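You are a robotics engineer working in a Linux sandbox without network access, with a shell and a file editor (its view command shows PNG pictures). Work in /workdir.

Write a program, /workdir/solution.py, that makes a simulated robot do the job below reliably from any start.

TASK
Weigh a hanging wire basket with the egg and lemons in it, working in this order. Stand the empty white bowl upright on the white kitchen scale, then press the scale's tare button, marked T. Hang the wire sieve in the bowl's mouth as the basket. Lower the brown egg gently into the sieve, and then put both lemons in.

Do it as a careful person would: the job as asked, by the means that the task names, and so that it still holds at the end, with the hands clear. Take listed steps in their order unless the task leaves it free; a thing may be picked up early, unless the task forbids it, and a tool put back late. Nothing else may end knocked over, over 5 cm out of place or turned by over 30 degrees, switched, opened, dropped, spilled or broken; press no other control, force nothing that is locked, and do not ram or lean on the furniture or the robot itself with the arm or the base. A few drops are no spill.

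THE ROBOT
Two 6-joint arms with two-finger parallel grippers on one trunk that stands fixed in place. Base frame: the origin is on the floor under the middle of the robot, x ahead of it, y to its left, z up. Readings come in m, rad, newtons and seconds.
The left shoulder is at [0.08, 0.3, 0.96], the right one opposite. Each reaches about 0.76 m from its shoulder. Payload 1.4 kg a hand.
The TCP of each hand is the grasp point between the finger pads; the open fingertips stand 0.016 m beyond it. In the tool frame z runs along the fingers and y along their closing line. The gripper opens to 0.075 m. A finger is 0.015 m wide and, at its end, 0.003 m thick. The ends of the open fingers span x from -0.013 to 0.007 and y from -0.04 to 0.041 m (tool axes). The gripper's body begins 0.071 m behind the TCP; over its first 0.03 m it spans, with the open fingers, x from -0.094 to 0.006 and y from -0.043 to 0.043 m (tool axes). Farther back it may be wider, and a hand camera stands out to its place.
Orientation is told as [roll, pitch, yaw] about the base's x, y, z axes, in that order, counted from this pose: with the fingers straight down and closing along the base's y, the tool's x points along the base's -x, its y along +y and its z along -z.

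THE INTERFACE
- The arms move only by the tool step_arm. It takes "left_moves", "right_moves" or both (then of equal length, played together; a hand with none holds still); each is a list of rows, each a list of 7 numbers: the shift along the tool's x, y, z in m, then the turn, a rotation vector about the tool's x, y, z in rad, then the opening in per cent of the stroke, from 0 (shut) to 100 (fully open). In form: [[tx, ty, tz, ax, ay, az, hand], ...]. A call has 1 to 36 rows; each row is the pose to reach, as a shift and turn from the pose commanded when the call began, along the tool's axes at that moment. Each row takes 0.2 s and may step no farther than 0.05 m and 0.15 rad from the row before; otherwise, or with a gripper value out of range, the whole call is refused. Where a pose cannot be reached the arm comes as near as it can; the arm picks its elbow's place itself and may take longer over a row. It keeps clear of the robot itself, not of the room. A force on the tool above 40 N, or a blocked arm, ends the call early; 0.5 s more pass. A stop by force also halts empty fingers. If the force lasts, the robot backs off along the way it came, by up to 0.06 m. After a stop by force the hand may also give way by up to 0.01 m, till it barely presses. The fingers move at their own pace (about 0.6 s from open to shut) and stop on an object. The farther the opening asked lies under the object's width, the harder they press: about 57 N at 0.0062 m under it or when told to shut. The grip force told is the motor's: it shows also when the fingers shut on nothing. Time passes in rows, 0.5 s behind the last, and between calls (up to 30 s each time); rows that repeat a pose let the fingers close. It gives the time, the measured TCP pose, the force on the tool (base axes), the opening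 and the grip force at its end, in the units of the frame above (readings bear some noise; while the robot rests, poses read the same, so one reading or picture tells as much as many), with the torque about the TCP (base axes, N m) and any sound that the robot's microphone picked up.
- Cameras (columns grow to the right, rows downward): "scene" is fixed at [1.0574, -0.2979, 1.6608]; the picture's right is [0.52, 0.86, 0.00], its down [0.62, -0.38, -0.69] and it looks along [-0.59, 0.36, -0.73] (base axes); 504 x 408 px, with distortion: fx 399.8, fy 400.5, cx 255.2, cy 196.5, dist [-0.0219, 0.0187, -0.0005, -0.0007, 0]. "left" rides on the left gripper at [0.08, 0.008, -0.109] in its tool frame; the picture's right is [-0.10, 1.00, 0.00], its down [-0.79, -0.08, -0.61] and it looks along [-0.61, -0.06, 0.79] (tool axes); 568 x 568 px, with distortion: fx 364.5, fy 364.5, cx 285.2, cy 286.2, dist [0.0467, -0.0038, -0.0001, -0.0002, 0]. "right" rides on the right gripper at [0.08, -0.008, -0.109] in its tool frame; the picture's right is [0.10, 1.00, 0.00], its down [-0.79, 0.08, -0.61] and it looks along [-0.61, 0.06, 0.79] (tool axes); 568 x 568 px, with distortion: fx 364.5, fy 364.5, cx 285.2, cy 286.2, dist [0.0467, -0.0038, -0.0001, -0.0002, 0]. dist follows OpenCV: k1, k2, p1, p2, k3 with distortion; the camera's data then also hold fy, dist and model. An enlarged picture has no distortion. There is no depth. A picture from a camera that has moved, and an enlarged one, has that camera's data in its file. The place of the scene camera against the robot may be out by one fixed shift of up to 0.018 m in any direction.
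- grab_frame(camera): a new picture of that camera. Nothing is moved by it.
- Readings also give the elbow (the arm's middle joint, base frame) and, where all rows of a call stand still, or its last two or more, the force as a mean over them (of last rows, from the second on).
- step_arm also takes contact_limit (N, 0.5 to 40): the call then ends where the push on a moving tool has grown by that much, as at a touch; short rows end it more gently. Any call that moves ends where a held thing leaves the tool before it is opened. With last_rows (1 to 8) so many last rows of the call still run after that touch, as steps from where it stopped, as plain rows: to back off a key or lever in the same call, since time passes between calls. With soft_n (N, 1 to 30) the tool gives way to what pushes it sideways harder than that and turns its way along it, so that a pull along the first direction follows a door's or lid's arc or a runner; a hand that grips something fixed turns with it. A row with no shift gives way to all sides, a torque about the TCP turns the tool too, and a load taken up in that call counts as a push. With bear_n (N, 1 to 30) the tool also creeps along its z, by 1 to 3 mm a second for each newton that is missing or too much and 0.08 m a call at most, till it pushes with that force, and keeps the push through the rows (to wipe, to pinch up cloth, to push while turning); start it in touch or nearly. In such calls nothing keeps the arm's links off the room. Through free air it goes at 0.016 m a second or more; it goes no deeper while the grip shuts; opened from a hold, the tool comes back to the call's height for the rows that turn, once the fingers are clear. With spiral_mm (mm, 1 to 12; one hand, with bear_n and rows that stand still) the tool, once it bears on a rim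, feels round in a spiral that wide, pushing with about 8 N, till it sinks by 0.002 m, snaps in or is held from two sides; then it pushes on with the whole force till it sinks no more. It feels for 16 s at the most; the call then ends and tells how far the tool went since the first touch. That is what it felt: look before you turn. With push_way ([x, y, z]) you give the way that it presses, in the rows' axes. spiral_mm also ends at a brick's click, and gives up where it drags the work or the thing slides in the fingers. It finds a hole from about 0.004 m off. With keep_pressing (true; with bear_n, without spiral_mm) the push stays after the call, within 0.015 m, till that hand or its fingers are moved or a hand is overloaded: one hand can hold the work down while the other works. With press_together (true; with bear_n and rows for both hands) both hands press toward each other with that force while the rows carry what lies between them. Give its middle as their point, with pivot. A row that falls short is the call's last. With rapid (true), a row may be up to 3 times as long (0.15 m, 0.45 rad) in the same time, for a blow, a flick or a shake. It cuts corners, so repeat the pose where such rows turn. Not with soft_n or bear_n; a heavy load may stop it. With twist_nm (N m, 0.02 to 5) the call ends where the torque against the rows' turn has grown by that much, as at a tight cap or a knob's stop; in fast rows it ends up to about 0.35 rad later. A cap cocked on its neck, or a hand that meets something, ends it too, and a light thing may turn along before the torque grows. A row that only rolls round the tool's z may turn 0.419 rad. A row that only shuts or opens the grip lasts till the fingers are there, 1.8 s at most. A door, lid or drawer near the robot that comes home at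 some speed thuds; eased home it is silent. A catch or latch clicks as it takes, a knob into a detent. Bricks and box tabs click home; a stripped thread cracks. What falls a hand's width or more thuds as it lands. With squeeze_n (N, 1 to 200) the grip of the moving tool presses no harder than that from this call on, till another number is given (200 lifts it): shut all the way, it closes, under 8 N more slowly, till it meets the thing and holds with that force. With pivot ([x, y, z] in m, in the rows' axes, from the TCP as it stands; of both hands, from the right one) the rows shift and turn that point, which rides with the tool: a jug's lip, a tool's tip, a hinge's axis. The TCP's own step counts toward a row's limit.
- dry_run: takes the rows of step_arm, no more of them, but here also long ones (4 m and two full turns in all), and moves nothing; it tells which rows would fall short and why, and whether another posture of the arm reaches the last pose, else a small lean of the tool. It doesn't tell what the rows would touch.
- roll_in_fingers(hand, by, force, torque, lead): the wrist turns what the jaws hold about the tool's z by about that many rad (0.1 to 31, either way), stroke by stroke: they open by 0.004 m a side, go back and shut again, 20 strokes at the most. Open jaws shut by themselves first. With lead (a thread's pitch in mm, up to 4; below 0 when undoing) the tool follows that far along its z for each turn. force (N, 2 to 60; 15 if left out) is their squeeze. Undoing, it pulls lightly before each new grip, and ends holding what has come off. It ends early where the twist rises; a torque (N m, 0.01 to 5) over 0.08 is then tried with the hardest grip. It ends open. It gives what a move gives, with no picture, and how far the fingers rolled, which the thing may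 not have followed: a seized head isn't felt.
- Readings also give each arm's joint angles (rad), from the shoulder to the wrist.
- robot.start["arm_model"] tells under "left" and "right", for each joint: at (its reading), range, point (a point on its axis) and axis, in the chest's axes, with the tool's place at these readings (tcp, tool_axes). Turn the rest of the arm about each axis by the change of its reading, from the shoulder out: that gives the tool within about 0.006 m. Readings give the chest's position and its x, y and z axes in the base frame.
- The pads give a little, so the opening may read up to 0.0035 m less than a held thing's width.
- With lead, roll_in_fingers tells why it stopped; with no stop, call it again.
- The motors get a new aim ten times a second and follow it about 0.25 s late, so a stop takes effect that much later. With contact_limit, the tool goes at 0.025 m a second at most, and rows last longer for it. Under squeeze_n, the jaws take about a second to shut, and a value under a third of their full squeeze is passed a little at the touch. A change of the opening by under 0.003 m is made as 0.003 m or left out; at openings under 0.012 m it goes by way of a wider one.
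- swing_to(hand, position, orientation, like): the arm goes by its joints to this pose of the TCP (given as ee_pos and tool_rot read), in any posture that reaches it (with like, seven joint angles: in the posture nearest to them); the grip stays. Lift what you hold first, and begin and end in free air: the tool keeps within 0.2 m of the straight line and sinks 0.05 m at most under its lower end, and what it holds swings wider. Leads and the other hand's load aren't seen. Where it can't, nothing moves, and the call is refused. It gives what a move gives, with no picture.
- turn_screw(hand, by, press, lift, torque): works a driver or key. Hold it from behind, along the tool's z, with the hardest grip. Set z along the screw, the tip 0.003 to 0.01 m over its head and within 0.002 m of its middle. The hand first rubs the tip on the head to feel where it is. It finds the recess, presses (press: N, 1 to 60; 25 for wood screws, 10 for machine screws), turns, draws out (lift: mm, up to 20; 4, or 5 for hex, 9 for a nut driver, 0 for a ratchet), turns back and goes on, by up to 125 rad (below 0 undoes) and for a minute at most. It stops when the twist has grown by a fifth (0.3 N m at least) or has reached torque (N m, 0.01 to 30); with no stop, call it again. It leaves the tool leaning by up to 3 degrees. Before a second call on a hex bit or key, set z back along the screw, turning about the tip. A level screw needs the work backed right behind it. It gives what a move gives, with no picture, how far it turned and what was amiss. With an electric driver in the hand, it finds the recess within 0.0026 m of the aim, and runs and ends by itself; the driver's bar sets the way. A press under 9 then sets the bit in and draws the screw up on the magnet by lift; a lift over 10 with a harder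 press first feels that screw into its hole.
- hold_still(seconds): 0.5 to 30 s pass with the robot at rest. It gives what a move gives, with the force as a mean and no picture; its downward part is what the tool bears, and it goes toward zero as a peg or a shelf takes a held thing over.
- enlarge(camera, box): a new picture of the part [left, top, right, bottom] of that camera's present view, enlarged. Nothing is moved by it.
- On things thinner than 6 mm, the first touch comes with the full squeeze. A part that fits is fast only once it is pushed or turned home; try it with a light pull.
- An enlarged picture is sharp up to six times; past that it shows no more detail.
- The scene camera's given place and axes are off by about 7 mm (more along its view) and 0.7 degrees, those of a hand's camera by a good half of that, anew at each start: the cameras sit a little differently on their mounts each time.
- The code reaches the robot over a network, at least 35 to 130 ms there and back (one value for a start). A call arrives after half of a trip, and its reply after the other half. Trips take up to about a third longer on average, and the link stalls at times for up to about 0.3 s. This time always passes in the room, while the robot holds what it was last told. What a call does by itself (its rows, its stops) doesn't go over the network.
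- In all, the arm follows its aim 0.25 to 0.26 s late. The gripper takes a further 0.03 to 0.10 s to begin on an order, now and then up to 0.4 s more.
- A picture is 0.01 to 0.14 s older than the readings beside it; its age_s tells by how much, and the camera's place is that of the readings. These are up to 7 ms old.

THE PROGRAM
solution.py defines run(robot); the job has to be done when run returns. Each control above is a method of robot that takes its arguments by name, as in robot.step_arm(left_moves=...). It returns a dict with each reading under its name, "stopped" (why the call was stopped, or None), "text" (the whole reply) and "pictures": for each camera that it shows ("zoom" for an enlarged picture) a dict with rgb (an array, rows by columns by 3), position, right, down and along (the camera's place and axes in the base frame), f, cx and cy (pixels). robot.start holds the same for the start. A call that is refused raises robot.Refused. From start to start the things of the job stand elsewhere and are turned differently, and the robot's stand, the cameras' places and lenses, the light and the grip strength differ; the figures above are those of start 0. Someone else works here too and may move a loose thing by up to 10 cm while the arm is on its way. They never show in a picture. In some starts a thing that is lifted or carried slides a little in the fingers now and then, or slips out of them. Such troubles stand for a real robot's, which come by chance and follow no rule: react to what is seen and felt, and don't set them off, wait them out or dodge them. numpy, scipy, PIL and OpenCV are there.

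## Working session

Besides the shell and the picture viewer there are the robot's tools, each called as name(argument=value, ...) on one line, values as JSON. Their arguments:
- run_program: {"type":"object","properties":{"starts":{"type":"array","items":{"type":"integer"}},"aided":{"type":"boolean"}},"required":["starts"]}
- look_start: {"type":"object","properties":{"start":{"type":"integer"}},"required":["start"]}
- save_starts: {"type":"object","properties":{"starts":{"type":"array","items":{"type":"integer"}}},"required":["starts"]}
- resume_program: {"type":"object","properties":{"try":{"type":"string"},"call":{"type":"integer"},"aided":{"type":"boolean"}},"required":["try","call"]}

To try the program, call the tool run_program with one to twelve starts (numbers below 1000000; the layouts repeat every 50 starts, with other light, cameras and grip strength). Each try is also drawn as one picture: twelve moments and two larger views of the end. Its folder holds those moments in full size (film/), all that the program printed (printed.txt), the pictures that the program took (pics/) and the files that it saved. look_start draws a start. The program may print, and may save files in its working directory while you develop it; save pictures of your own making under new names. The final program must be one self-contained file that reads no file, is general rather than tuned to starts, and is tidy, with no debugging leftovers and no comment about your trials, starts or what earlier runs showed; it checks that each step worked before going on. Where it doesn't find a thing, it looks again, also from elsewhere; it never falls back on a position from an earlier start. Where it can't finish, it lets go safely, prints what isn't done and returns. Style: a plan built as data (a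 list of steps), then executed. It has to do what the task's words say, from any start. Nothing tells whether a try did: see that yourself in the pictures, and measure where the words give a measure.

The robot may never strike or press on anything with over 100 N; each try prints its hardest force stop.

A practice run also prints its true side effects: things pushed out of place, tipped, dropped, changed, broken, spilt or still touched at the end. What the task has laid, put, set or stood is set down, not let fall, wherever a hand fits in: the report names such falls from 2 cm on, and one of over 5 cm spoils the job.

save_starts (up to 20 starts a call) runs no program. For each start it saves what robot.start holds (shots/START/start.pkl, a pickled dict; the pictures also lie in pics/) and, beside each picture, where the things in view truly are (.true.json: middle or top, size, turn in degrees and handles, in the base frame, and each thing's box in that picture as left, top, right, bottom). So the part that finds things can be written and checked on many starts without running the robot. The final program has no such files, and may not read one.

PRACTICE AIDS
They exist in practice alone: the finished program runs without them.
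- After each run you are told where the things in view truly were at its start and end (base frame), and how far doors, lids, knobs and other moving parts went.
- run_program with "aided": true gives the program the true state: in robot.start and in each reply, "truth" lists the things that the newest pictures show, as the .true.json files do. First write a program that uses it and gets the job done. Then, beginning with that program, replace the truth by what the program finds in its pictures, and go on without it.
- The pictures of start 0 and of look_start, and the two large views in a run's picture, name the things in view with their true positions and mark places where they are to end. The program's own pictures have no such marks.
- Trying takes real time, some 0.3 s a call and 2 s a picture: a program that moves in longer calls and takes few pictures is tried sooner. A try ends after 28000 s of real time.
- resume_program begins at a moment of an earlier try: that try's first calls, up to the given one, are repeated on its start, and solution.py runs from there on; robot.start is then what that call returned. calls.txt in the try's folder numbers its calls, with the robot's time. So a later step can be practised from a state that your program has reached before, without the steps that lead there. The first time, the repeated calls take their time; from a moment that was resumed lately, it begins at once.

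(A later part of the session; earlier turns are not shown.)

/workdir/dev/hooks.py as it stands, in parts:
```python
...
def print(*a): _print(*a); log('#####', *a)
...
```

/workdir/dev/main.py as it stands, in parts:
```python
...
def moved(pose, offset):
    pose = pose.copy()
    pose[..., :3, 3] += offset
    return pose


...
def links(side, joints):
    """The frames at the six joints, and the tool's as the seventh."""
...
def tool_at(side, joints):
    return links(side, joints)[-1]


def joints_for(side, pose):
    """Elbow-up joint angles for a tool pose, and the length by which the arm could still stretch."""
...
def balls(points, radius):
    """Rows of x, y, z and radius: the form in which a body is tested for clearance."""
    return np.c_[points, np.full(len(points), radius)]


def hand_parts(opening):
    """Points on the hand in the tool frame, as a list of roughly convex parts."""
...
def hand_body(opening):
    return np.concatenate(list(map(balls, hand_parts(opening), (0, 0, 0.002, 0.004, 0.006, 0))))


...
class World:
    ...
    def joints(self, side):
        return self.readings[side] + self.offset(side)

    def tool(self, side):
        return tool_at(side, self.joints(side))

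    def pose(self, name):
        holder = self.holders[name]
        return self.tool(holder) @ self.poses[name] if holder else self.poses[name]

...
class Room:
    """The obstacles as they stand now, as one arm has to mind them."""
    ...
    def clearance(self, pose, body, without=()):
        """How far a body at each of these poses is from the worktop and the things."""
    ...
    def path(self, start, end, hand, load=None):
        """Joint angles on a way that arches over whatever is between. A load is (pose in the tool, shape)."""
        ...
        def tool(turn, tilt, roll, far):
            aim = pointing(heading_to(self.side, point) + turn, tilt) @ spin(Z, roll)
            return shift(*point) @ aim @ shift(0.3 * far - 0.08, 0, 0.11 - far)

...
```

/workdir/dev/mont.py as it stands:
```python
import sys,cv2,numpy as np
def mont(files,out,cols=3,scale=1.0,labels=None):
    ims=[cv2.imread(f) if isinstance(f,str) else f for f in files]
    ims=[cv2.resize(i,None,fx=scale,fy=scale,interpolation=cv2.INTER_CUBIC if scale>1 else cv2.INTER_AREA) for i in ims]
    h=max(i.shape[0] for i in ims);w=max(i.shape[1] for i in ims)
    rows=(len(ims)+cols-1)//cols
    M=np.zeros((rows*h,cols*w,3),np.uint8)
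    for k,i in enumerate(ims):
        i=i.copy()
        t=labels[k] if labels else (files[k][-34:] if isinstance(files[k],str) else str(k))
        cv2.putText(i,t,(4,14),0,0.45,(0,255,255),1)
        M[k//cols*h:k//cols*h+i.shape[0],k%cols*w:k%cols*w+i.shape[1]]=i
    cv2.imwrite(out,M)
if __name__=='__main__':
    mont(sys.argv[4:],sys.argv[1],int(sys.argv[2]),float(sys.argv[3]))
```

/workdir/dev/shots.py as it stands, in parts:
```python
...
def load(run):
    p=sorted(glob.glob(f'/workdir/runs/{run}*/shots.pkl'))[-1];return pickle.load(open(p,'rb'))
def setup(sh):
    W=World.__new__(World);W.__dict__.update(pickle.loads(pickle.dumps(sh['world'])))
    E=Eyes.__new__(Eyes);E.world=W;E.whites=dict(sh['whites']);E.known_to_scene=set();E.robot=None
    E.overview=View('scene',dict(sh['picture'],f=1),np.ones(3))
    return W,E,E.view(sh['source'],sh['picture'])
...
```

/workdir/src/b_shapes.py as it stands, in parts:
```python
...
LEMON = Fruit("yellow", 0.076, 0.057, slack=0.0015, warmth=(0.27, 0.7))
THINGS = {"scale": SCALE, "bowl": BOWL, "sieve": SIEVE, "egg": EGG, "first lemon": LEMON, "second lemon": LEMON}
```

```bash
cd /workdir && cat src/h_job.py dev/hooks.py dev/mk.sh dev/lg.sh dev/shots.py
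```

```text
# ---------------------------------------------------------------- the job

IN_HAND = np.array([0.005, 0.002, 0.005, 3 * DEG, 7 * DEG, 3 * DEG])    # how a thing may shift in the fingers
ANY_ROLL = (-1.6, 1.6)


class Job:
    """The robot's skills for this job, and the tests of whether each part of it holds."""

    def __init__(self, robot):
        self.world = World(robot.start)
        self.eyes = Eyes(robot, self.world)
        self.arms = {side: Arm(robot, self.world, side) for side in SIDES}
        self.calibrated = self.tared = False
        self.handled = set()
        self.sags = {}                          # how each thing's weight bent the arm, in the thing's frame

    def park(self, but=None):
        for side, arm in self.arms.items():
            if side != but and not arm.load:
                arm.park(self.eyes.overview.told[:3, 3])

    def view_from_above(self, side, point, rolls=ANY_ROLL):
        self.park(but=side)
        self.arms[side].travel(Room(self.world, side).viewpoint(point, rolls))
        return self.eyes.take(side)

    def nearest_side(self, point):
        return min(SIDES, key=lambda side: norm(point - arm_base(side)))

    def check(self, name, hand_view=None):
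        """Look at a thing again. One that is missing has to be searched for."""
        if not self.eyes.look(name, hand_view):
            self.world.forget(name)
            raise Setback(f"the {name} is not where it was")

    def places(self, name):
        """Where a thing may be, each as a guess, a span around it and the spread of such a pose."""
        shape, top = THINGS[name], shift(*WORK_MIDDLE, COUNTER)
        if name not in self.handled:
            return [(top @ shape.stance, WORK_SPAN, spread_of(0.1, shape.slack, shape.wobble, shape.turn))]
        loose = spread_of(0.1, 0.03, 12 * DEG, shape.turn)
        places = [(top @ stance, WORK_SPAN, loose) for stance in (shape.stance, *shape.leanings)]
        if HANDLING[name].support in self.world.poses:
            places.insert(0, (HANDLING[name].seat(self.world.poses), (0.06, 0.06), loose))
        return places

    def lookouts(self):
        """Views of the worktop: the scene camera's, then the hands' from several places."""
        self.park()
        yield self.eyes.take("scene")
        for along, across in ((0, 0), (-0.5, -0.4), (-0.5, 0.4), (0.3, -0.4), (0.3, 0.4), (-0.4, 0), (-0.2, 0.7)):
            point = np.r_[np.add(WORK_MIDDLE, np.multiply(WORK_SPAN, (along, across))), COUNTER]
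            yield self.view_from_above(self.nearest_side(point), point)

    def find(self, name):
        for view in self.lookouts():
            sightings = [(self.eyes.search(view, name, *place), place[2]) for place in self.places(name)]
            sightings = [pair for pair in sightings if pair[0]]
            if sightings:
                sighting, spread = max(sightings, key=lambda pair: pair[0].match)
                self.eyes.put(name, sighting.guess, spread)
                self.eyes.accept(name, sighting)
                return
        raise Setback(f"the {name} is nowhere to be seen")

    def survey(self):
        """Find what is missing. The first time, let each hand look at the scale to calibrate its arm."""
        for name in THINGS:
            if name not in self.world.poses:
                self.find(name)
                if name in self.handled:
                    point = self.world.pose(name)[:3, 3]
                    for rolls in ((-1.6, -0.5), (0.5, 1.6)):
                        self.check(name, self.view_from_above(self.nearest_side(point), point, rolls))
        if not self.calibrated:
            for side in SIDES:
                for roll in (-1.1, 0, 1.1):
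                    view = self.view_from_above(side, self.world.pose("scale")[:3, 3], (roll, roll))
                    self.check("scale", view)
                    for name in list(THINGS)[1:]:
                        self.eyes.glance(name, view)
            self.calibrated = True

    def knows_all(self):
        return self.calibrated and len(self.world.poses) == len(THINGS)

    def cheapest(self, plan):
        """The arm that can do something best, with its plan; the other one is parked."""
        plans = {side: plan(Room(self.world, side)) for side in SIDES}
        side = min(plans, key=lambda side: plans[side].price)
        if plans[side].price > FAULT:
            raise Setback("neither arm can get there")
        self.park(but=side)
        return self.arms[side], plans[side]

    def take(self, name):
        """Pick a thing up, following it if it is moved meanwhile. Gives the arm that holds it."""
        world, eyes, handling = self.world, self.eyes, HANDLING[name]
        arm, grasp = self.cheapest(lambda room: handling.plan_grasp(room, name))
        arm.set_fingers(handling.opening)
        for _ in range(4):
            arm.travel(drawn_back(grasp.tool, handling.hover))
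            self.check(name, eyes.take(arm.side))
            grasp = handling.plan_grasp(Room(world, arm.side), name, grasp)
            if grasp.price > FAULT:
                raise Setback(f"there is no free grip on the {name}")
            if is_near(drawn_back(grasp.tool, handling.hover), arm.tool, 0.02, 20 * DEG):
                break
        hold = inverse(world.pose(name)) @ grasp.tool
        arm.settle(drawn_back(grasp.tool, handling.hover), 0.005, tries=1)
        for short, tries in ((0.035, 1), (0.0, 4)):
            if not short:
                arm.slide(drawn_back(world.pose(name) @ hold, 0.012))
            arm.settle(drawn_back(world.pose(name) @ hold, short), tries=tries)
            self.check(name, eyes.take(arm.side))
            if not is_near(drawn_back(world.pose(name) @ hold, short), arm.tool, 0.012, 20 * DEG):
                raise Setback(f"the {name} has moved")
        self.handled.add(name)
        arm.set_fingers(0, rows=8, squeeze_n=handling.squeeze)
        eyes.put(name, world.pose(name), IN_HAND, arm.side)
        self.check_hold(arm)
        lifted = moved(arm.tool, handling.rise * UP)
        arm.slide(lifted)
        self.sags[name] = both(world.pose(name)).T @ gap(arm.tool, lifted)
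        arm.settle(lifted, 0.004, tries=1)
        self.check_hold(arm, eyes.take(arm.side))
        return arm

    def check_hold(self, arm, hand_view=None):
        """Make sure that a thing is still in the fingers; with a view, measure how it sits there."""
        name = arm.load
        if not HANDLING[name].widths[0] < self.world.openings[arm.side] < HANDLING[name].widths[1]:
            raise Setback(f"the {name} is not in the fingers")
        if hand_view:
            self.eyes.put(name, self.world.pose(name), IN_HAND, arm.side)
            self.eyes.look(name, hand_view)

    def carry(self, arm):
        """Bring a thing over its support, following that if it is moved meanwhile. Gives the delivery."""
        world, name, plan = self.world, arm.load, None
        handling = HANDLING[name]
        for _ in range(4):
            earlier, plan = plan, handling.plan_delivery(Room(world, arm.side), name, world.poses[name], plan)
            if plan.price > FAULT:
                break
            if earlier and is_near(plan.over, arm.tool, 0.02, 15 * DEG):
                return plan
            arm.travel(plan.over)
            view = self.eyes.take(arm.side)
            self.check_hold(arm, view)
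            self.eyes.look(handling.support, view)
        raise Setback(f"there is no free way to the {handling.support}")

    def set_down(self, arm, plan):
        world, name = self.world, arm.load
        handling, goal = HANDLING[name], plan.down @ world.poses[name]
        arm.settle(plan.over, 0.004, tries=2)
        arm.slide(between(plan.over, plan.down, 0.7))
        self.check_hold(arm, self.eyes.take(arm.side))
        down = handling.corrected(plan.down, goal, world.poses[name])
        arm.settle(moved(down, 0.001 * UP), 0.002, tries=2)
        arm.slide(nudged(moved(arm.tool, -0.001 * UP), -handling.unloading * both(goal) @ self.sags[name]))
        arm.opening = world.openings[arm.side]
        self.eyes.put(name, goal, handling.landing)
        arm.set_fingers(handling.released(name), rows=6)
        arm.slide(drawn_back(arm.tool, 0.06) if handling.keeps_stance else plan.over)

    def put(self, name):
        """Move a thing onto its support, and see that it stays there."""
        world, support = self.world, HANDLING[name].support
        if not world.holders[name]:
            self.check(support)
            self.check(name)
            if self.is_placed(name):
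                return
        arm = self.arms[world.holders[name]] if world.holders[name] else self.take(name)
        self.tared &= name != "bowl"
        self.set_down(arm, self.carry(arm))
        arm.rise(CLUTTER + 0.02)
        arm.set_fingers(STROKE)
        view = self.view_from_above(arm.side, world.pose(name)[:3, 3])
        if support == "sieve":
            self.check(support, view)
        for other in [name] + [other for other in HANDLING if other != name and HANDLING[other].support == support]:
            if other == name or self.is_placed(other):
                self.eyes.put(other, world.pose(other), HANDLING[other].landing)
                self.check(other, view)
        self.park()

    def is_placed(self, name):
        return not self.world.holders[name] and HANDLING[name].is_seated(self.world.poses, name)

    def tare(self):
        """Press the tare button until it clicks, and see that the display goes back to zero."""
        world, eyes = self.world, self.eyes
        self.check("scale")
        arm, press = self.cheapest(plan_press)
        hold = inverse(world.pose("scale")) @ press.tool
        arm.travel(drawn_back(press.tool, 0.07))
        arm.set_fingers(0, squeeze_n=20)
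        for height in (0.04, 0.02):
            before = world.pose("scale")
            self.check("scale", eyes.take(arm.side))
            if not is_near(before, world.pose("scale"), 0.02, 10 * DEG):
                raise Setback("the scale has moved")
            arm.settle(moved(drawn_back(world.pose("scale") @ hold, height - 0.02), 0.02 * UP), 0.003, tries=2)
        self.check("scale", eyes.take(arm.side))
        ready = moved(world.pose("scale") @ hold, 0.006 * UP)
        arm.settle(ready)
        arm.slide(moved(arm.tool, -0.01 * UP))
        for _ in range(8):
            if "click" in arm.heard:
                break
            arm.slide(moved(arm.tool, -0.005 * UP))
        arm.settle(moved(ready, 0.02 * UP), 0.005, tries=3)
        arm.slide(drawn_back(arm.tool, 0.05))
        arm.set_fingers(STROKE)
        digits = eyes.digits(eyes.take(arm.side))
        if digits is None:
            digits = eyes.digits(self.view_from_above(arm.side, (world.pose("scale") @ SCALE.display)[:3, 3], (0, 0)))
        if digits != 1:
            raise Setback("the display has not gone back to zero")
        self.tared = True

    def is_tared(self):
        return self.tared

    def back_off(self):
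        """After a setback: draw each hand that holds nothing out from among the things."""
        for arm in self.arms.values():
            name = arm.load
            if name and HANDLING[name].widths[0] < self.world.openings[arm.side] < HANDLING[name].widths[1]:
                continue
            if name:
                self.world.forget(name)
                arm.opening = self.world.openings[arm.side]
                arm.set_fingers(min(arm.opening + 0.02, STROKE))
            if not arm.parked:
                arm.slide(drawn_back(arm.tool, 0.04))
                arm.rise(CLUTTER + 0.02)
                arm.set_fingers(STROKE)


Step = namedtuple("Step", "words do holds things")

PLAN = [
    Step("find the things", Job.survey, Job.knows_all, ()),
    Step("stand the bowl on the scale", Job.put, Job.is_placed, ("bowl",)),
    Step("press the tare button", Job.tare, Job.is_tared, ()),
    Step("hang the sieve in the bowl", Job.put, Job.is_placed, ("sieve",)),
    Step("lower the egg into the sieve", Job.put, Job.is_placed, ("egg",)),
    Step("put the first lemon in", Job.put, Job.is_placed, ("first lemon",)),
    Step("put the second lemon in", Job.put, Job.is_placed, ("second lemon",)),
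]


def run(robot):
    job = Job(robot)
    for arm in job.arms.values():
        arm.rise(COUNTER + 0.1)
    for _ in range(16):
        step = next((step for step in PLAN if not step.holds(job, *step.things)), None)
        if step is None:
            break
        print(step.words)
        try:
            step.do(job, *step.things)
        except Setback as setback:
            print("setback:", setback)
            job.back_off()
    job.park()


# ================================================================ dev hooks
import copy, pickle, sys, time, traceback
sys.path.insert(0, '/workdir/dev')
np.set_printoptions(suppress=True, linewidth=200, precision=1)
LOG = open('log.txt', 'w', buffering=1)
STATE = dict(truth={}, t=0, calls=0, shots=[], reply=None)
_print = print
def log(*a): _print(f"[{STATE['calls']:3d} {STATE['t']:5.1f}]", *a, file=LOG)
def print(*a): _print(*a); log('#####', *a)
def true_of(things):
    T = {}; lem = []
    for t in things:
        n = t['name']
        if n == 'cereal bowl': T['bowl'] = np.array(t['centre']) - (0, 0, .034)
        if n == 'kitchen scale pan': T['scale'] = np.array(t['top']) - (.018, 0, .018)
        if n == 'sieve': T['sieve'] = np.array(t['centre'])
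        if n == 'egg': T['egg'] = np.array(t['centre'])
        if n == 'lemon': lem.append(np.array(t['centre']))
    T['lemons'] = lem
    return T
def err(world, name):
    T = STATE['truth']
    if name not in world.poses: return 'unknown'
    P = world.pose(name); p = P[:3, 3]
    if name == 'sieve': p = (P @ shift(-.0625, 0, .0545))[:3, 3]
    t = min(T['lemons'], key=lambda l: norm(l - p)) if 'lemon' in name and T.get('lemons') else T.get(name)
    return f"at {P[:3,3]*1e3} yaw {np.degrees(yaw_of(P)):.0f} tilt {np.degrees(tilt_of(P)):.1f}" + ('' if t is None else f' err {(p-t)*1e3}')
class Spy:
    def __init__(s, r): s.r = r; s.start = r.start; s.Refused = r.Refused
    def __getattr__(s, k):
        f = getattr(s.r, k)
        def g(**kw):
            rep = f(**kw); STATE['calls'] += 1; STATE['t'] = rep.get('t', STATE['t'])
            if rep.get('truth'): STATE['truth'] = true_of(rep['truth']); STATE['raw'] = rep['truth']
            odd = [(a, rep[a]) for a in rep if a not in ('stopped', 'text', 't', 'pictures', 'truth') and not a.startswith(('left_', 'right_', 'chest')) and 'allow a turn' not in a and 'times; it has' not in a and a != 'taken']
            if odd or rep.get('stopped'): log('   !!', rep.get('stopped'), odd)
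            if k == 'step_arm': STATE['reply'] = rep
            return rep
        return g
def wrap(cls, name):
    def deco(h):
        f = getattr(cls, name); setattr(cls, name, lambda *a, **k: h(f, *a, **k))
    return deco
def force(side):
    r = STATE['reply']; return f"F {np.array(r[side+'_contact_force'])} w {r[side+'_grip_width']*1e3:.1f} g {r[side+'_finger_force']}"
@wrap(Arm, 'slide')
def _(f, s, goal, *a, **k):
    d = gap(goal, s.tool); r = f(s, goal, *a, **k); m = gap(s.tool, goal)
    log(f'  slide {s.side} by {d[:3]*1e3} {np.degrees(norm(d[3:])):.0f}deg -> off {m[:3]*1e3} {np.degrees(norm(m[3:])):.1f}', force(s.side)); return r
@wrap(Arm, 'travel')
def _(f, s, goal):
    f(s, goal); m = gap(s.tool, goal)
    log(f'  travel {s.side} to {goal[:3,3]*1e3} tilt {180-np.degrees(tilt_of(goal)):.0f} off {m[:3]*1e3} {np.degrees(norm(m[3:])):.1f}', force(s.side))
@wrap(Arm, 'set_fingers')
def _(f, s, o, *a, **k):
    t = s.tool; r = f(s, o, *a, **k); log(f'  fingers {s.side} {o*1e3:.0f}', force(s.side), 'moved', gap(s.tool, t)[:3]*1e3); return r
@wrap(Eyes, 'view')
def _(f, s, source, picture):
    known = source in s.whites; v = f(s, source, picture)
    if known:
        v.number = STATE['calls']
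        STATE['shots'].append(dict(call=STATE['calls'], source=source, picture=picture, whites=dict(s.whites), world=copy.deepcopy(s.world.__dict__), truth=STATE.get('raw'), fits=[]))
    return v
@wrap(Eyes, 'fit')
def _(f, s, view, name, *a):
    g = f(s, view, name, *a)
    for sh in STATE['shots'][::-1]:
        if sh['call'] == view.number: sh['fits'].append(dict(name=name, relative=g.relative, shown=g.shown, match=g.match)); break
    STATE.setdefault('fits', []).append(f"{view.source[0]}{view.number}:{g.shown:.2f}/{g.match:.2f}" + (f"/{s.world.surprise(g, name):.1f}" if name in s.world.poses else ''))
    return g
def fits():
    o = []
    for x in STATE.pop('fits', []):
        if x not in o: o.append(x)
    return ' '.join(o)
@wrap(Eyes, 'look')
def _(f, s, name, *a, **k):
    fits(); r = f(s, name, *a, **k); w = s.world
    held = f' held {w.poses[name][:3,3]*1e3} {np.degrees(Rotation.from_matrix(w.poses[name][:3,:3]).as_rotvec())}' if w.holders.get(name) else ''
    log(f'look {name} {r} [{fits()}]', err(w, name) + held); return r
@wrap(Job, 'find')
def _(f, s, name, *a, **k):
    fits()
    try: return f(s, name, *a, **k)
    finally: log(f'find {name} [{fits()}]', err(s.world, name))
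@wrap(Handling, 'plan_grasp')
def _(f, s, room, name, *a, **k):
    r = f(s, room, name, *a, **k); log(f'plan grasp {name} {room.side} {r[1]:.1f} tilt {180-np.degrees(tilt_of(r[0])):.0f}'); return r
@wrap(Handling, 'plan_delivery')
def _(f, s, room, name, held, *a, **k):
    r = f(s, room, name, held, *a, **k)
    log(f'plan delivery {name} {r.price:.1f} tilt {180-np.degrees(tilt_of(r[1])):.0f} rel', ((r[1] @ held) - room.poses[s.support])[:3, 3] * 1e3)
    return r
@wrap(Eyes, 'digits')
def _(f, s, v):
    r = f(s, v); log('digits', r); return r
_run = run
def run(robot):
    if robot.start.get('truth'): STATE['truth'] = true_of(robot.start['truth'])
    try: _run(Spy(robot))
    except Exception: log(traceback.format_exc()); _print(traceback.format_exc()[-600:])
    pickle.dump(STATE['shots'], open('shots.pkl', 'wb'))
#!/bin/bash
cd /workdir; cat src/*.py > dev/main.py
if [ "$1" = final ]; then cp dev/main.py solution.py; else cat dev/main.py dev/hooks.py > solution.py; fi
python3 -m py_compile solution.py && wc -l solution.py
#!/bin/bash
# lg.sh start [pattern]  : the newest log of that start, without the motion lines unless a pattern is given
f=$(ls -d /workdir/runs/*_start$1 | tail -1)/log.txt
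if [ -z "$2" ]; then grep -v -E '  (slide|travel|fingers) |plan grasp|look scale True|^.{12}find' $f | cut -c1-200; else sed -n "$2" $f | cut -c1-200; fi
import build;M=build.load()
from main import *
import pickle,lib,glob,sys
from mont import mont
np.set_printoptions(suppress=True,linewidth=170,precision=1)
def load(run):
    p=sorted(glob.glob(f'/workdir/runs/{run}*/shots.pkl'))[-1];return pickle.load(open(p,'rb'))
def setup(sh):
    W=World.__new__(World);W.__dict__.update(pickle.loads(pickle.dumps(sh['world'])))
    E=Eyes.__new__(Eyes);E.world=W;E.whites=dict(sh['whites']);E.known_to_scene=set();E.robot=None
    E.overview=View('scene',dict(sh['picture'],f=1),np.ones(3))
    return W,E,E.view(sh['source'],sh['picture'])
def drawn(sh,mask=True):
    W,E,v=setup(sh);im=lib.bgr(v.picture['rgb'])
    if mask:
        cs,_=cv2.findContours(v.hidden,cv2.RETR_LIST,cv2.CHAIN_APPROX_NONE);cv2.drawContours(im,cs,-1,(255,128,0),1)
    seen={}
    for f in sh['fits']:seen[(f['name'],tuple((f['relative'][:3,3]*200).round()))]=f
    for f in seen.values():
        s=THINGS[f['name']];lib.draw(im,v.pixels(place(f['relative'],s.outline(inverse(f['relative'])[:3,3])[0][:,2])),(0,255,0) if f['match']>.6 else (0,0,255),1)
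    return im,f"{sh['source'][0]}{sh['call']} "+' '.join(f"{f['name'][:3]} {f['shown']:.2f}/{f['match']:.2f}" for f in list(seen.values())[:3])
if __name__=='__main__':
    S={s['call']:s for s in load(sys.argv[1])};cols=int(sys.argv[2]);sc=float(sys.argv[3])
    o=[drawn(S[int(c)]) for c in sys.argv[4:]]
    mont([a for a,b in o],'/workdir/view/a.png',cols,sc,[b for a,b in o])
```

```bash
cd /workdir && ls dev runs runs/010_start1 runs/010_start1/film | head -100; cat dev/build.py dev/tt.py dev/t_plan.py dev/lib.py dev/mont.py
```

```text
dev:
V.pkl
__pycache__
build.py
col.py
fing.py
fing2.py
fit0.py
fit1.py
geo0.py
geo1.py
geo2.py
geo3.py
hooks.py
lg.sh
lib.py
main.py
mk.sh
mont.py
shots.py
t_disp.py
t_plan.py
t_replay.py
t_scan.py
t_scan2.py
t_side.py
t_sv.py
tt.py

runs:
002_start0
003_start0
004_start0
004_start13
004_start3
005_start0
006_start0
007_start0
008_start0
009_start0
010_start1
010_start2

runs/010_start1:
calls.txt
film
film.png
log.txt
pics
printed.txt
shots.pkl
solution.py

runs/010_start1/film:
00_0s.png
01_26s.png
02_63s.png
03_113s.png
04_177s.png
05_246s.png
06_381s.png
07_455s.png
08_506s.png
09_568s.png
10_632s.png
11_712s.png
import glob
def source(): return ''.join(open(f).read() for f in sorted(glob.glob('/workdir/src/*.py')))
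def load():
    import types,sys
    open('/workdir/dev/main.py','w').write(source())
    sys.path.insert(0,'/workdir/dev');import main;return main
"truth helpers"
import numpy as np
from main import *
def true_poses(things):
    T={};lem=[]
    for t in things:
        n=t['name']
        if n=='cereal bowl': T['bowl']=shift(t['centre'][0],t['centre'][1],t['centre'][2]-.034)
        if n=='kitchen scale pan': T['scale']=shift(t['top'][0],t['top'][1],.9)@spin(Z,np.radians(t['yaw']+90))@shift(-.018)
        if n=='sieve': T['sieve']=shift(t['centre'][0],t['centre'][1],t['centre'][2]-.046)@spin(Z,np.radians(t['yaw']+180))@shift(.07)@SIEVE.stance
        if n=='egg': T['egg']=shift(*t['centre'])@spin(Z,np.radians(t.get('yaw',0)+90))
        if n=='lemon':
            yaw=0
            if 'corners' in t:
                c=np.array(t['corners']);d=max([c[2]-c[0],c[3]-c[1]],key=norm);yaw=np.arctan2(d[1],d[0])
            lem.append(shift(*t['centre'])@spin(Z,yaw))
    for n,l in zip(['first lemon','second lemon'],lem):T[n]=l
    return T
import build;M=build.load()
from main import *
import pickle,lib,json,time,glob,tt,sys
np.set_printoptions(suppress=True,linewidth=170,precision=3)
for s in map(int,sys.argv[1:]):
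    d=pickle.load(open(f'/workdir/shots/{s}/start.pkl','rb'))
    T=tt.true_poses(json.load(open(glob.glob(f'/workdir/shots/{s}/pics/*scene.true.json')[0]))['things'])
    if len(T)<6: print(s,'incomplete');continue
    W=World(d)
    for n in T:W.put(n,T[n],np.ones(6)*.001)
    print('start',s,'scale',T['scale'][:2,3])
    for n,h in HANDLING.items():
        t=time.time();P={side:h.plan_grasp(Room(W,side),n) for side in SIDES};side=min(P,key=lambda k:P[k][1]);g=P[side][0];t1=time.time()-t
        held=inverse(g)@W.pose(n);W.holders[n]=side;room=Room(W,side)
        t=time.time();over,down,c=h.plan_delivery(room,n,held);t2=time.time()-t
        goal=down@held;t=time.time()
        try: q=room.path(joints_for(side,moved(g,h.rise*UP))[0],joints_for(side,over)[0],hand_body(.03),(held,THINGS[n]));zz=(tool_at(side,q)@held)[:,2,3].max()
        except Setback as e: zz=-1
        t3=time.time()-t
        W.holders[n]=None;W.poses[n]=goal
        sup=W.pose(h.support)
        print(f"  {n:13s}{side:6s} cost {P['left'][1]:.0f}/{P['right'][1]:.0f} deliv {c:.1f} tilt {180-np.degrees(tilt_of(g)):.0f}->{180-np.degrees(tilt_of(down)):.0f} rel",(goal-sup)[:3,3],f"yaw {np.degrees(yaw_of(goal)):.0f} stretch {joints_for(side,over)[1]:.3f} {joints_for(side,down)[1]:.3f} clr {room.clearance(down,hand_body(h.released(n))):.4f} top {zz:.3f} t {t1:.1f} {t2:.1f} {t3:.1f}",flush=True)
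import numpy as np, cv2, json, pickle
from scipy.spatial.transform import Rotation as Rot
R0=np.diag([-1.,1.,-1.])
def rv(v): return Rot.from_rotvec(np.asarray(v,float)).as_matrix()
def logR(R): return Rot.from_matrix(R).as_rotvec()
def rpy2R(a): return Rot.from_euler('xyz',a).as_matrix()@R0
def R2rpy(R): return Rot.from_matrix(R@R0.T).as_euler('xyz')
def toolR(head,tilt,roll):
    "head: azimuth of lean, tilt: lean from the vertical, roll about fingers (deg)"
    h,t,r=np.radians([head,tilt,roll])
    return rv([0,0,h])@rv([0,-t,0])@rv([0,0,r])@R0
J=[0,1,3,4,5,6]
class Kin:
    def __init__(s,start,side):
        m=start['arm_model'][side]
        s.q0=np.array(m['at'])[J]; s.lim=np.array(m['range'])[J]
        c=np.array(start['chest position'])
        s.pt=np.array(m['point'])[J]+c; s.ax=np.array(m['axis'])[J]; s.ax/=np.linalg.norm(s.ax,axis=1)[:,None]
        s.p0=np.array(m['tcp'])+c
        u,_,vt=np.linalg.svd(np.array(m['tool_axes']).T); s.R0=u@vt
    def fk(s,q,full=False):
        R=np.eye(3);t=np.zeros(3);P=[];A=[]
        for i in range(6):
            P.append(R@s.pt[i]+t);A.append(R@s.ax[i])
            Ri=cv2.Rodrigues(s.ax[i]*(q[i]-s.q0[i]))[0]
            t=t+R@(s.pt[i]-Ri@s.pt[i]);R=R@Ri
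        p=R@s.p0+t;R=R@s.R0
        return (p,R,np.array(P),np.array(A)) if full else (p,R)
    def ik(s,p,R,q=None,n=60):
        q=s.q0.copy() if q is None else np.array(q,float)
        for _ in range(n):
            pp,RR,P,A=s.fk(q,True)
            e=np.r_[p-pp,0.3*cv2.Rodrigues(R@RR.T)[0].ravel()]
            if np.linalg.norm(e)<1e-4: break
            Jm=np.r_[np.cross(A,pp-P).T,0.3*A.T]
            dq=Jm.T@np.linalg.solve(Jm@Jm.T+1e-4*np.eye(6),e)
            dq*=min(1,0.4/np.abs(dq).max())
            q=np.clip(q+dq,s.lim[:,0],s.lim[:,1])
        return q,np.linalg.norm(e)
def show(r,keys=None):
    print(r['text'])
class Arm:
    def __init__(s,robot,side):
        s.r=robot;s.side=side;s.last=robot.start
        s.p=np.array(robot.start[side+'_ee_pos']);s.R=rpy2R(robot.start[side+'_tool_rot']);s.g=100
        s.kin=Kin(robot.start,side)
    def rows(s,p,R,g,step=0.04,rstep=0.13,hold=0):
        d=s.R.T@(p-s.p);w=logR(s.R.T@R)
        n=max(1,int(np.ceil(max(np.linalg.norm(d)/step,np.linalg.norm(w)/rstep))))
        rows=[[*map(float,d*k/n),*map(float,w*k/n),float(g)] for k in range(1,n+1)]
        return rows+[rows[-1]]*hold
    def go(s,p=None,R=None,g=None,step=0.04,hold=0,**kw):
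        p=s.p if p is None else np.array(p,float);R=s.R if R is None else R;g=s.g if g is None else g
        s.last=s.r.step_arm(**{s.side+'_moves':s.rows(p,R,g,step,hold=hold)},**kw)
        s.p,s.R,s.g=p,R,g
        return s.last
    def meas(s,r=None):
        r=r or s.last
        return np.array(r[s.side+'_ee_pos']),rpy2R(r[s.side+'_tool_rot'])
    def rep(s,tag=''):
        p,R=s.meas();r=s.last
        print(tag,s.side,'t',r['t'],'cmd',s.p.round(4),'err mm',((p-s.p)*1000).round(1),'rot',np.degrees(logR(R@s.R.T)).round(1),'F',r[s.side+'_contact_force'],'w',r[s.side+'_grip_width'],r[s.side+'_finger_force'],r['stopped'],'q',r[s.side+'_joint angles'])
def proj(pic,P):
    P=np.atleast_2d(P)-pic['position']
    c=P@np.array([pic['right'],pic['down'],pic['along']]).T
    x,y=c[:,0]/c[:,2],c[:,1]/c[:,2]
    d=pic.get('dist')
    if d is not None:
        k1,k2,p1,p2,k3=d;r2=x*x+y*y;g=1+k1*r2+k2*r2*r2+k3*r2**3
        x,y=x*g+2*p1*x*y+p2*(r2+2*x*x),y*g+p1*(r2+2*y*y)+2*p2*x*y
    return np.c_[pic['f']*x+pic['cx'],pic.get('fy',pic['f'])*y+pic['cy']]

def aik(side,p,R):
    "analytic ik, batched; returns q (N,6), stretch margin (m), joint margin (rad)"
    p=np.atleast_2d(p);R=R.reshape(-1,3,3);sg=1 if side=='left' else -1
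    W=p-R@np.array([0.0433,0,0.1666])-np.array([0.06,0.3*sg,0.96])
    psi=np.arctan2(W[:,1],W[:,0]);u=np.c_[np.cos(psi),np.sin(psi),0*psi];n=np.c_[-u[:,1],u[:,0],0*psi]
    t=R[:,:,2];f3=np.arctan2((t*u).sum(1),t[:,2])%(2*np.pi);lean=np.arcsin((t*n).sum(1))
    r=np.hypot(W[:,0],W[:,1])-0.02-0.074*np.sin(f3);z=W[:,2]-0.074*np.cos(f3)
    L1,L2=0.264,0.2522;d=np.hypot(r,z)
    el=np.arccos(np.clip((d*d-L1*L1-L2*L2)/(2*L1*L2),-1,1))
    f1=np.arctan2(r,z)-np.arctan2(L2*np.sin(el),L1+L2*np.cos(el))
    a6=-np.cos(f3)[:,None]*u+np.sin(f3)[:,None]*np.array([0,0,1.])
    roll=np.arctan2((a6*R[:,:,1]).sum(1),-(a6*R[:,:,0]).sum(1))
    q=np.c_[-sg*psi,f1,el+0.2403,f3-f1-el-0.2403,np.pi/2+sg*lean,sg*-roll]
    lim=np.array([[-2.58309,3.01942],[-1.53589,2.05949],[0.03491,3.05433],[-1.53589,1.53589],[0.03491,3.10669],[-2.05949,2.05949]])
    return q,L1+L2-d,np.minimum(q-lim[:,0],lim[:,1]-q).min(1)

def campic(side,p,R):
    sg=1 if side=='left' else -1
    return dict(position=p+R@[0.08,0.008*sg,-0.109],right=R@[-0.1*sg,1,0],down=R@[-0.79,-0.08*sg,-0.61],along=R@[-0.61,-0.06*sg,0.79],f=364.5,cx=285,cy=286)
def path_ok(side,p0,Ra,p1,Rb):
    w=logR(Ra.T@Rb);ts=np.linspace(0,1,12)
    q,m,j=aik(side,p0+ts[:,None]*(p1-p0),np.array([Ra@rv(w*t) for t in ts]))
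    return m[1:].min()>0.01 and j[1:].min()>0.03

def warp(pic,x0,x1,y0,y1,z,res):
    "top-down: rows = x increasing downward?, cols = y"
    xs=np.arange(x0,x1,res);ys=np.arange(y0,y1,res)
    X,Y=np.meshgrid(xs,ys,indexing='ij')
    uv=proj(pic,np.c_[X.ravel(),Y.ravel(),np.full(X.size,z)]).astype(np.float32)
    return cv2.remap(np.asarray(pic['rgb'],np.uint8),uv[:,0].reshape(X.shape),uv[:,1].reshape(X.shape),cv2.INTER_CUBIC)
def bgr(a): return np.ascontiguousarray(np.asarray(a,np.uint8)[...,::-1])
def draw(im,uv,col=(0,0,255),r=1):
    for u,v in uv:
        if np.isfinite(u) and abs(u)<1e4 and abs(v)<1e4: cv2.circle(im,(int(round(u*16)),int(round(v*16))),int(r*16),col,-1,cv2.LINE_AA,4)

def go_joint(a,p,R):
    q0=aik(a.side,a.p,a.R)[0][0];q1=aik(a.side,p,R)[0][0]
    n=int(np.abs(q1-q0).sum()/0.11)+2
    poses=[a.kin.fk(q0+(q1-q0)*k/n) for k in range(1,n)]+[(p,R)]
    for i in range(0,n,16):
        ch=poses[i:i+16]
        a.last=a.r.step_arm(**{a.side+'_moves':[[*map(float,a.R.T@(pp-a.p)),*map(float,logR(a.R.T@RR)),a.g] for pp,RR in ch]})
        a.p,a.R=ch[-1]
import sys,cv2,numpy as np
def mont(files,out,cols=3,scale=1.0,labels=None):
    ims=[cv2.imread(f) if isinstance(f,str) else f for f in files]
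    ims=[cv2.resize(i,None,fx=scale,fy=scale,interpolation=cv2.INTER_CUBIC if scale>1 else cv2.INTER_AREA) for i in ims]
    h=max(i.shape[0] for i in ims);w=max(i.shape[1] for i in ims)
    rows=(len(ims)+cols-1)//cols
    M=np.zeros((rows*h,cols*w,3),np.uint8)
    for k,i in enumerate(ims):
        i=i.copy()
        t=labels[k] if labels else (files[k][-34:] if isinstance(files[k],str) else str(k))
        cv2.putText(i,t,(4,14),0,0.45,(0,255,255),1)
        M[k//cols*h:k//cols*h+i.shape[0],k%cols*w:k%cols*w+i.shape[1]]=i
    cv2.imwrite(out,M)
if __name__=='__main__':
    mont(sys.argv[4:],sys.argv[1],int(sys.argv[2]),float(sys.argv[3]))
```

```bash
cd /workdir && grep -n "" runs/010_start1/log.txt | sed -n '/put the second lemon/,$p' | cut -c1-220 | head -60
```

```text
221:[269 380.7] ##### put the second lemon in
222:[277 380.7] look sieve False [s270:0.11/1.00/1.4 s272:0.69/0.32/272.7 s273:0.79/0.25/261.4 s274:0.53/0.42/197.8 s275:0.43/0.58/194.0 s276:0.64/0.33/247.3 s277:0.91/0.20/83.9] at [547.7   9.9 958.1] yaw 5 tilt 3.8 err
223:[277 380.7] ##### setback: the sieve is not where it was
224:[278 385.8]   slide right by [-17.   -8.8  35.2] 0deg -> off [-0.1  0.2  2.5] 0.6 F [-7.2 -3.1 -6.3] w 75.1 g 0.1
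225:[279 386.6]   slide right by [-4.3 -2.6  0. ] 0deg -> off [ 1.   0.7 -8.9] 1.4 F [6.6 3.3 6.4] w 75.1 g 0.0
226:[280 388.0]   fingers right 75 F [5.3 2.  3.5] w 75.1 g 0.2 moved [ 0.  -0.  -0.1]
227:[280 388.0] ##### find the things
228:[281 394.1]   travel right to [ 141.8 -524.8 1093.4] tilt 37 off [-0.6 -2.4  0.3] 1.3 F [ 1.6 -2.   3.2] w 75.1 g 0.0
229:[301 394.1] find sieve [s283:1.00/0.86 s284:0.81/0.44 s285:0.88/0.44 s286:0.87/0.57 s287:0.91/0.36 s288:1.00/0.41 s289:0.90/0.37 s290:0.77/0.55 s291:0.87/0.37 s292:0.84/0.73 s293:0.83/0.31 s294:0.88/0.36 s295:1.00/0.
230:[302 417.3]   travel left to [ 473.3   51.9 1101.5] tilt 29 off [1.2 3.8 5.8] 0.6 F [-8.4  4.1 -6.8] w 75.1 g 0.0
231:[304 417.3] look sieve True [s304:1.00/0.90/0.3 l303:0.50/0.76/0.9 l303:0.47/0.81/1.9] at [546.   14.  956.5] yaw 7 tilt 3.1 err [0.3 7.5 1.7]
232:[305 424.7]   travel left to [ 473.3   66.  1100.9] tilt 31 off [ 1.6  0.5 -4.8] 1.0 F [ 3.5 -1.3  3. ] w 75.1 g 0.0
233:[307 424.7] look sieve True [s307:1.00/0.87/0.6 s307:1.00/0.88/0.6 l306:0.59/0.93/3.0] at [547.8  14.9 955.6] yaw 6 tilt 4.0 err [ 1.2  9.  -0.3]
234:[307 424.7] ##### put the second lemon in
235:[308 424.7] look sieve True [s308:1.00/0.87/0.7] at [547.8  14.9 955.6] yaw 6 tilt 4.0 err [ 1.2  9.  -0.3]
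236:[309 424.7] look second lemon True [s309:1.00/1.00/0.6] at [388.2 263.2 928.6] yaw -114 tilt 0.4 err [-1.8  5.2 -0.4]
237:[309 424.7] plan delivery second lemon 39.1 tilt 49 rel [12.9 20.7 79.2]
238:[309 424.7] plan grasp second lemon left 39.1 tilt 17
239:[309 424.7] plan delivery second lemon 34.8 tilt 57 rel [-1.1 34.2 70.2]
240:[309 424.7] plan grasp second lemon right 37.4 tilt 53
241:[310 439.2]   travel left to [ 284.8  381.8 1093.4] tilt 37 off [ 0.5 -0.6  2.7] 1.2 F [1.5 0.4 3.8] w 75.1 g 0.0
242:[311 440.6]   fingers right 75 F [ 0.5 -1.3  0.9] w 75.1 g 0.1 moved [ 0.2  0.1 -0.2]
243:[313 451.7]   travel right to [369.  206.1 968.5] tilt 53 off [ 0.7 -0.2  5. ] 0.8 F [4.  4.5 2.2] w 75.1 g 0.0
244:[315 451.7] look second lemon True [s315:0.03/1.00/0.2 r314:1.00/0.69/1.1 r314:1.00/0.88/1.9] at [387.5 263.6 928.7] yaw -113 tilt 0.8 err [-2.5  5.6 -0.3]
245:[315 451.7] plan grasp second lemon right 2.6 tilt 53
246:[316 454.6]   slide right by [  5.6  29.3 -23.1] 1deg -> off [-3.2 -0.7 -5.5] 0.7 F [-2.7 -3.7 -0.2] w 75.1 g 0.1
247:[325 454.6] look second lemon True [s318:0.00/0.00/0.0 r317:1.00/0.66/0.5 r317:1.00/0.72/0.7 s320:0.03/1.00/0.3 s321:0.12/0.25/1.3 s322:0.34/0.00/0.0 s323:0.53/0.00/0.0 s324:0.72/0.00/0.0 s325:0.62/0.00/0.0 r317:1.00
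248:[326 457.3]   slide right by [ 8.6 21.  -7.7] 1deg -> off [1.4 2.2 5.5] 1.0 F [ -5.  -11.   -2.1] w 75.1 g 0.1
249:[327 458.3]   slide right by [  1.7   6.9 -12.7] 1deg -> off [-1.4  0.1 -0.5] 0.3 F [ -8.  -14.3  -0.7] w 75.1 g 0.1
250:[328 459.2]   slide right by [ 1.4 -0.1  0.5] 0deg -> off [-0.9  1.2 -0.1] 0.4 F [-4.  -7.4 -1.4] w 75.1 g 0.0
251:[337 459.2] look second lemon True [s330:0.03/1.00/0.2 r329:0.97/0.68/0.7 s332:0.03/1.00/0.7 s333:0.16/0.20/3.1 s334:0.38/0.00/0.0 s335:0.38/0.00/0.0 s336:0.84/0.00/0.0 s337:0.53/0.00/0.0 r329:0.91/0.97/3.9 s330:0.03
252:[338 464.0]   fingers right 0 F [-1.8 -3.3  0.6] w 52.7 g 22.2 moved [ 0.4 -0.4 -0. ]
253:[339 465.4]   slide right by [ 0.  0. 30.] 0deg -> off [ -3.6  -3.2 -11.9] 1.8 F [-1.6 -4.  -1.7] w 52.4 g 21.7
254:[340 466.4]   slide right by [ 3.6  3.2 11.9] 2deg -> off [-1.2 -1.2 -5.5] 1.2 F [ 0.4  1.3 -0.4] w 52.4 g 21.6
255:[342 466.4] look second lemon True [s342:0.06/0.50/0.2 s342:0.12/1.00/0.9 r341:0.56/0.89/0.5 r341:0.56/0.94/0.5] at [386.7 265.6 953.8] yaw -109 tilt 1.8 err [-4.3  8.6  1.8] held [-5.4  2.3  1.8] [158.5   4.9 -79.5]
256:[342 466.4] plan delivery second lemon 34.7 tilt 54 rel [-1.2 33.9 69.8]
257:[343 474.0]   travel right to [ 534.1   18.9 1095.1] tilt 63 off [-1.   3.8 -6.6] 1.3 F [3.6 2.1 0. ] w 52.4 g 22.0
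258:[345 474.0] look second lemon False [s345:0.00/0.00/0.0 r344:0.53/0.00/0.6 r344:0.53/0.00/0.5] at [ 532.7   27.6 1093. ] yaw -119 tilt 11.3 err [ 1.7  9.6 -1. ] held [-5.4  2.3  1.8] [158.5   4.9 -79.5]
259:[353 474.0] look sieve False [s346:0.16/0.31/1.5 s346:0.16/0.31/1.3 r344:0.28/0.57/1.2 s348:0.80/0.44/84.7 s349:0.71/0.51/78.7 s350:0.79/0.42/127.5 s351:0.86/0.40/66.4 s352:0.73/0.32/275.3 s353:0.44/0.61/204.3 r344:1
260:[353 474.0] plan delivery second lemon 34.7 tilt 54 rel [-1.1 33.9 69.7]
261:[354 483.9]   slide right by [ 1.1 -4.6  6.2] 1deg -> off [-1.4 -2.2 -0.5] 0.3 F [ 0.6  1.3 -3.7] w 52.4 g 22.1
262:[355 485.9]   slide right by [ 10.1  19.7 -50.7] 6deg -> off [-0.3 -2.2  8.6] 0.8 F [-8.4 -4.6 -6.2] w 52.4 g 21.2
263:[357 485.9] look second lemon True [s357:0.00/0.00/0.0 r356:0.53/1.00/0.4] at [ 542.5   38.3 1056.6] yaw -118 tilt 5.1 err [-0.5 12.3 -1.4] held [-5.   1.8  1.6] [158.4   5.  -79.6]
264:[358 487.7]   slide right by [  3.8  10.1 -30.1] 3deg -> off [ 0.6 -0.4  3.1] 0.6 F [-0.6 -0.4  0. ] w 52.4 g 21.5
265:[359 488.5]   slide right by [-0.6  0.4 -3.1] 1deg -> off [ 1.1 -0.2  0. ] 0.2 F [-6.2 -3.8 -3.6] w 52.4 g 21.9
266:[360 489.3]   slide right by [1.3 0.5 2.6] 1deg -> off [-0.2  0.1 -2.5] 0.4 F [3.6 1.6 0.7] w 52.4 g 21.9
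267:[361 492.5]   fingers right 65 F [0.8 0.5 0.3] w 65.6 g 0.0 moved [1.8 1.2 3.7]
268:[362 494.9]   slide right by [-16.3 -27.2  68.1] 8deg -> off [ 3.2  3.6 -8.2] 0.6 F [10.7  4.9  4.6] w 65.6 g 0.1
269:[363 495.7]   slide right by [0.  0.  4.1] 0deg -> off [-0.7 -0.1 -3. ] 0.1 F [-0.5  0.1 -3.2] w 65.6 g 0.1
270:[364 497.1]   fingers right 75 F [ 0.6  0.5 -1.4] w 75.1 g 0.1 moved [-0.2  0.3  1.5]
271:[365 505.4]   travel right to [ 492.3    4.7 1111.6] tilt 38 off [-1.6  1.2  4.3] 1.3 F [ 0.2  0.6 -1.7] w 75.1 g 0.1
272:[374 505.4] look sieve False [s367:0.37/0.27/2.0 s367:0.36/0.25/2.2 r366:0.56/0.21/1.4 r366:0.57/0.28/2.2 s369:0.74/0.47/288.6 s370:0.52/0.60/222.5 s371:0.59/0.42/261.0 s372:0.82/0.34/286.6 s373:0.82/0.21/123.5 s374:
273:[374 505.4] ##### setback: the sieve is not where it was
274:[375 511.7]   slide right by [-21.8 -12.1  31.3] 0deg -> off [ 0.6  0.5 -3.1] 0.3 F [-0.3 -0.5 -2.6] w 75.1 g 0.0
275:[376 512.5]   slide right by [0. 0. 0.] 0deg -> off [0. 0. 0.] 0.1 F [ 1.4 -0.2 -1.6] w 75.1 g 0.1
276:[377 513.9]   fingers right 75 F [ 0.7 -0.6 -2.5] w 75.1 g 0.0 moved [-0.  -0.   0.2]
277:[377 513.9] ##### find the things
278:[378 520.5]   travel right to [ 141.8 -524.8 1093.4] tilt 37 off [-4.2 -0.2  4.5] 1.4 F [ 1.8 -1.8  3.6] w 75.1 g 0.0
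279:[401 520.5] find sieve [s380:1.00/0.24 s381:1.00/0.23 s382:0.90/0.31 s383:0.98/0.28 s384:0.97/0.27 s385:1.00/0.26 s386:0.93/0.60 s387:0.89/0.37 s388:0.77/0.48 s389:1.00/0.33 s390:0.82/0.41 s391:0.72/0.38 s392:0.75/0.
280:[402 548.0]   travel right to [ 433.3 -200.4 1077.7] tilt 19 off [-4.  -3.1 -1.7] 1.0 F [-4.5 -2.2 -2.8] w 75.1 g 0.1
```

```bash
cd /workdir/dev && cat > t_path.py <<'E'
from shots import *
S={s['call']:s for s in load('010_start1')}
W,E,v=setup(S[342]);W2,_,_=setup(S[344])
side='right';name='second lemon'
room=Room(W,side)
goal=W2.tool(side)
q=room.path(W.joints(side),joints_for(side,moved(goal,np.array([.001,-.0038,.0066])))[0],hand_body(W.openings[side]),(W.poses[name],THINGS[name]))
T=tool_at(side,q)
parts=hand_parts(W.openings[side])
for k,t in enumerate(T):
    if k%2: continue
    print(k,t[:3,3]*1e3,np.degrees(q[k]).round(0),[round(float(room.clearance(t,balls(p,0)))*1e3) for p in parts],round(float(room.clearance(t@W.poses[name],LEMON.body))*1e3), 'elbow/wrist',[ (f[:3,3]*1e3).round() for f in links(side,q[k])[3:5]])
print(W.pose('sieve'))
E
python3 t_path.py; sed -n '340,346p' /workdir/runs/010_start1/calls.txt | cut -c1-600
```

```text
0 [387.6 260.3 950.9] [ 58.  56.  28.  45. -10. -12.] [-96, -93, -45, 2, 54, -18] -105 elbow/wrist [array([ 320.,  115., 1135.]), array([ 350.,  163., 1088.])]
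2 [399.1 250.5 958.6] [ 56.  55.  29.  45. -11. -12.] [-88, -86, -38, 16, 75, 33] -97 elbow/wrist [array([ 329.,  104., 1141.]), array([ 361.,  152., 1095.])]
4 [410.2 240.3 966.2] [ 55.  53.  30.  45. -12. -12.] [-80, -74, -30, 40, 74, 35] -90 elbow/wrist [array([ 339.,   94., 1148.]), array([ 372.,  141., 1102.])]
6 [420.8 229.8 973.9] [ 53.  52.  30.  45. -13. -13.] [-72, -35, 1, 97, 76, 38] -81 elbow/wrist [array([ 347.,   83., 1154.]), array([ 382.,  130., 1108.])]
8 [431.1 219.  981.4] [ 52.  51.  31.  45. -15. -13.] [-64, 15, 56, 92, 80, 44] -60 elbow/wrist [array([ 355.,   72., 1160.]), array([ 392.,  118., 1115.])]
10 [441.  207.9 989. ] [ 50.  50.  32.  46. -16. -13.] [-43, 54, 54, 82, 72, 50] -41 elbow/wrist [array([ 363.,   60., 1166.]), array([ 401.,  105., 1122.])]
12 [450.4 196.5 996.5] [ 48.  49.  33.  46. -17. -14.] [10, 39, 40, 72, 59, 41] 11 elbow/wrist [array([ 371.,   49., 1173.]), array([ 410.,   93., 1128.])]
14 [ 459.4  184.9 1004. ] [ 47.  47.  34.  46. -18. -14.] [63, 24, 29, 65, 45, 28] 62 elbow/wrist [array([ 377.,   37., 1179.]), array([ 418.,   80., 1134.])]
16 [ 467.9  173.  1011.4] [ 45.  46.  35.  46. -19. -14.] [79, 13, 21, 62, 32, 15] 64 elbow/wrist [array([ 384.,   25., 1184.]), array([ 426.,   67., 1141.])]
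18 [ 476.   160.9 1018.8] [ 44.  45.  35.  46. -20. -15.] [67, 7, 14, 62, 19, 2] 49 elbow/wrist [array([ 390.,   13., 1190.]), array([ 433.,   54., 1147.])]
20 [ 483.7  148.7 1026.1] [ 42.  44.  36.  46. -22. -15.] [56, 5, 20, 63, 6, 0] 33 elbow/wrist [array([ 395.,    1., 1196.]), array([ 440.,   41., 1153.])]
22 [ 490.8  136.2 1033.3] [ 40.  42.  37.  46. -23. -15.] [47, 5, 28, 66, 6, -2] 18 elbow/wrist [array([ 400.,  -12., 1202.]), array([ 446.,   27., 1159.])]
24 [ 497.5  123.6 1040.5] [ 39.  41.  38.  46. -24. -16.] [39, 3, 35, 73, 12, -1] 5 elbow/wrist [array([ 404.,  -24., 1207.]), array([ 452.,   14., 1165.])]
26 [ 503.8  110.8 1047.6] [ 37.  40.  39.  46. -25. -16.] [32, 2, 42, 80, 18, 0] -5 elbow/wrist [array([ 408.,  -37., 1213.]), array([ 457.,    0., 1171.])]
28 [ 509.5   97.9 1054.7] [ 35.  39.  39.  46. -26. -16.] [26, 0, 49, 88, 26, 0] -6 elbow/wrist [array([ 412.,  -49., 1218.]), array([ 461.,  -14., 1176.])]
30 [ 514.8   84.9 1061.7] [ 34.  37.  40.  46. -27. -16.] [21, 14, 56, 95, 32, 5] -2 elbow/wrist [array([ 414.,  -62., 1224.]), array([ 465.,  -28., 1182.])]
32 [ 519.5   71.9 1068.6] [ 32.  36.  41.  47. -29. -17.] [19, 29, 63, 101, 38, 11] 8 elbow/wrist [array([ 417.,  -75., 1229.]), array([ 469.,  -42., 1188.])]
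34 [ 523.8   58.7 1075.5] [ 31.  35.  42.  47. -30. -17.] [25, 42, 69, 107, 46, 19] 22 elbow/wrist [array([ 419.,  -87., 1234.]), array([ 472.,  -56., 1193.])]
36 [ 527.7   45.6 1082.2] [ 29.  34.  43.  47. -31. -17.] [36, 55, 75, 111, 54, 29] 35 elbow/wrist [array([ 420., -100., 1239.]), array([ 474.,  -70., 1198.])]
38 [ 531.    32.4 1088.9] [ 27.  33.  43.  47. -32. -18.] [49, 65, 82, 116, 64, 39] 49 elbow/wrist [array([ 421., -112., 1244.]), array([ 476.,  -84., 1204.])]
40 [ 533.8   19.2 1095.5] [ 26.  31.  44.  47. -33. -18.] [62, 70, 84, 116, 73, 51] 55 elbow/wrist [array([ 421., -125., 1248.]), array([ 477.,  -98., 1209.])]
[[ 1.  -0.1 -0.1  0.5]
 [ 0.1  1.  -0.   0. ]
 [ 0.1  0.   1.   1. ]
 [ 0.   0.   0.   1. ]]
340 466.4 s step_arm
341 466.5 s grab_frame
342 466.6 s enlarge
343 474.0 s step_arm
344 474.1 s grab_frame
345 474.3 s enlarge
346 474.5 s enlarge
```

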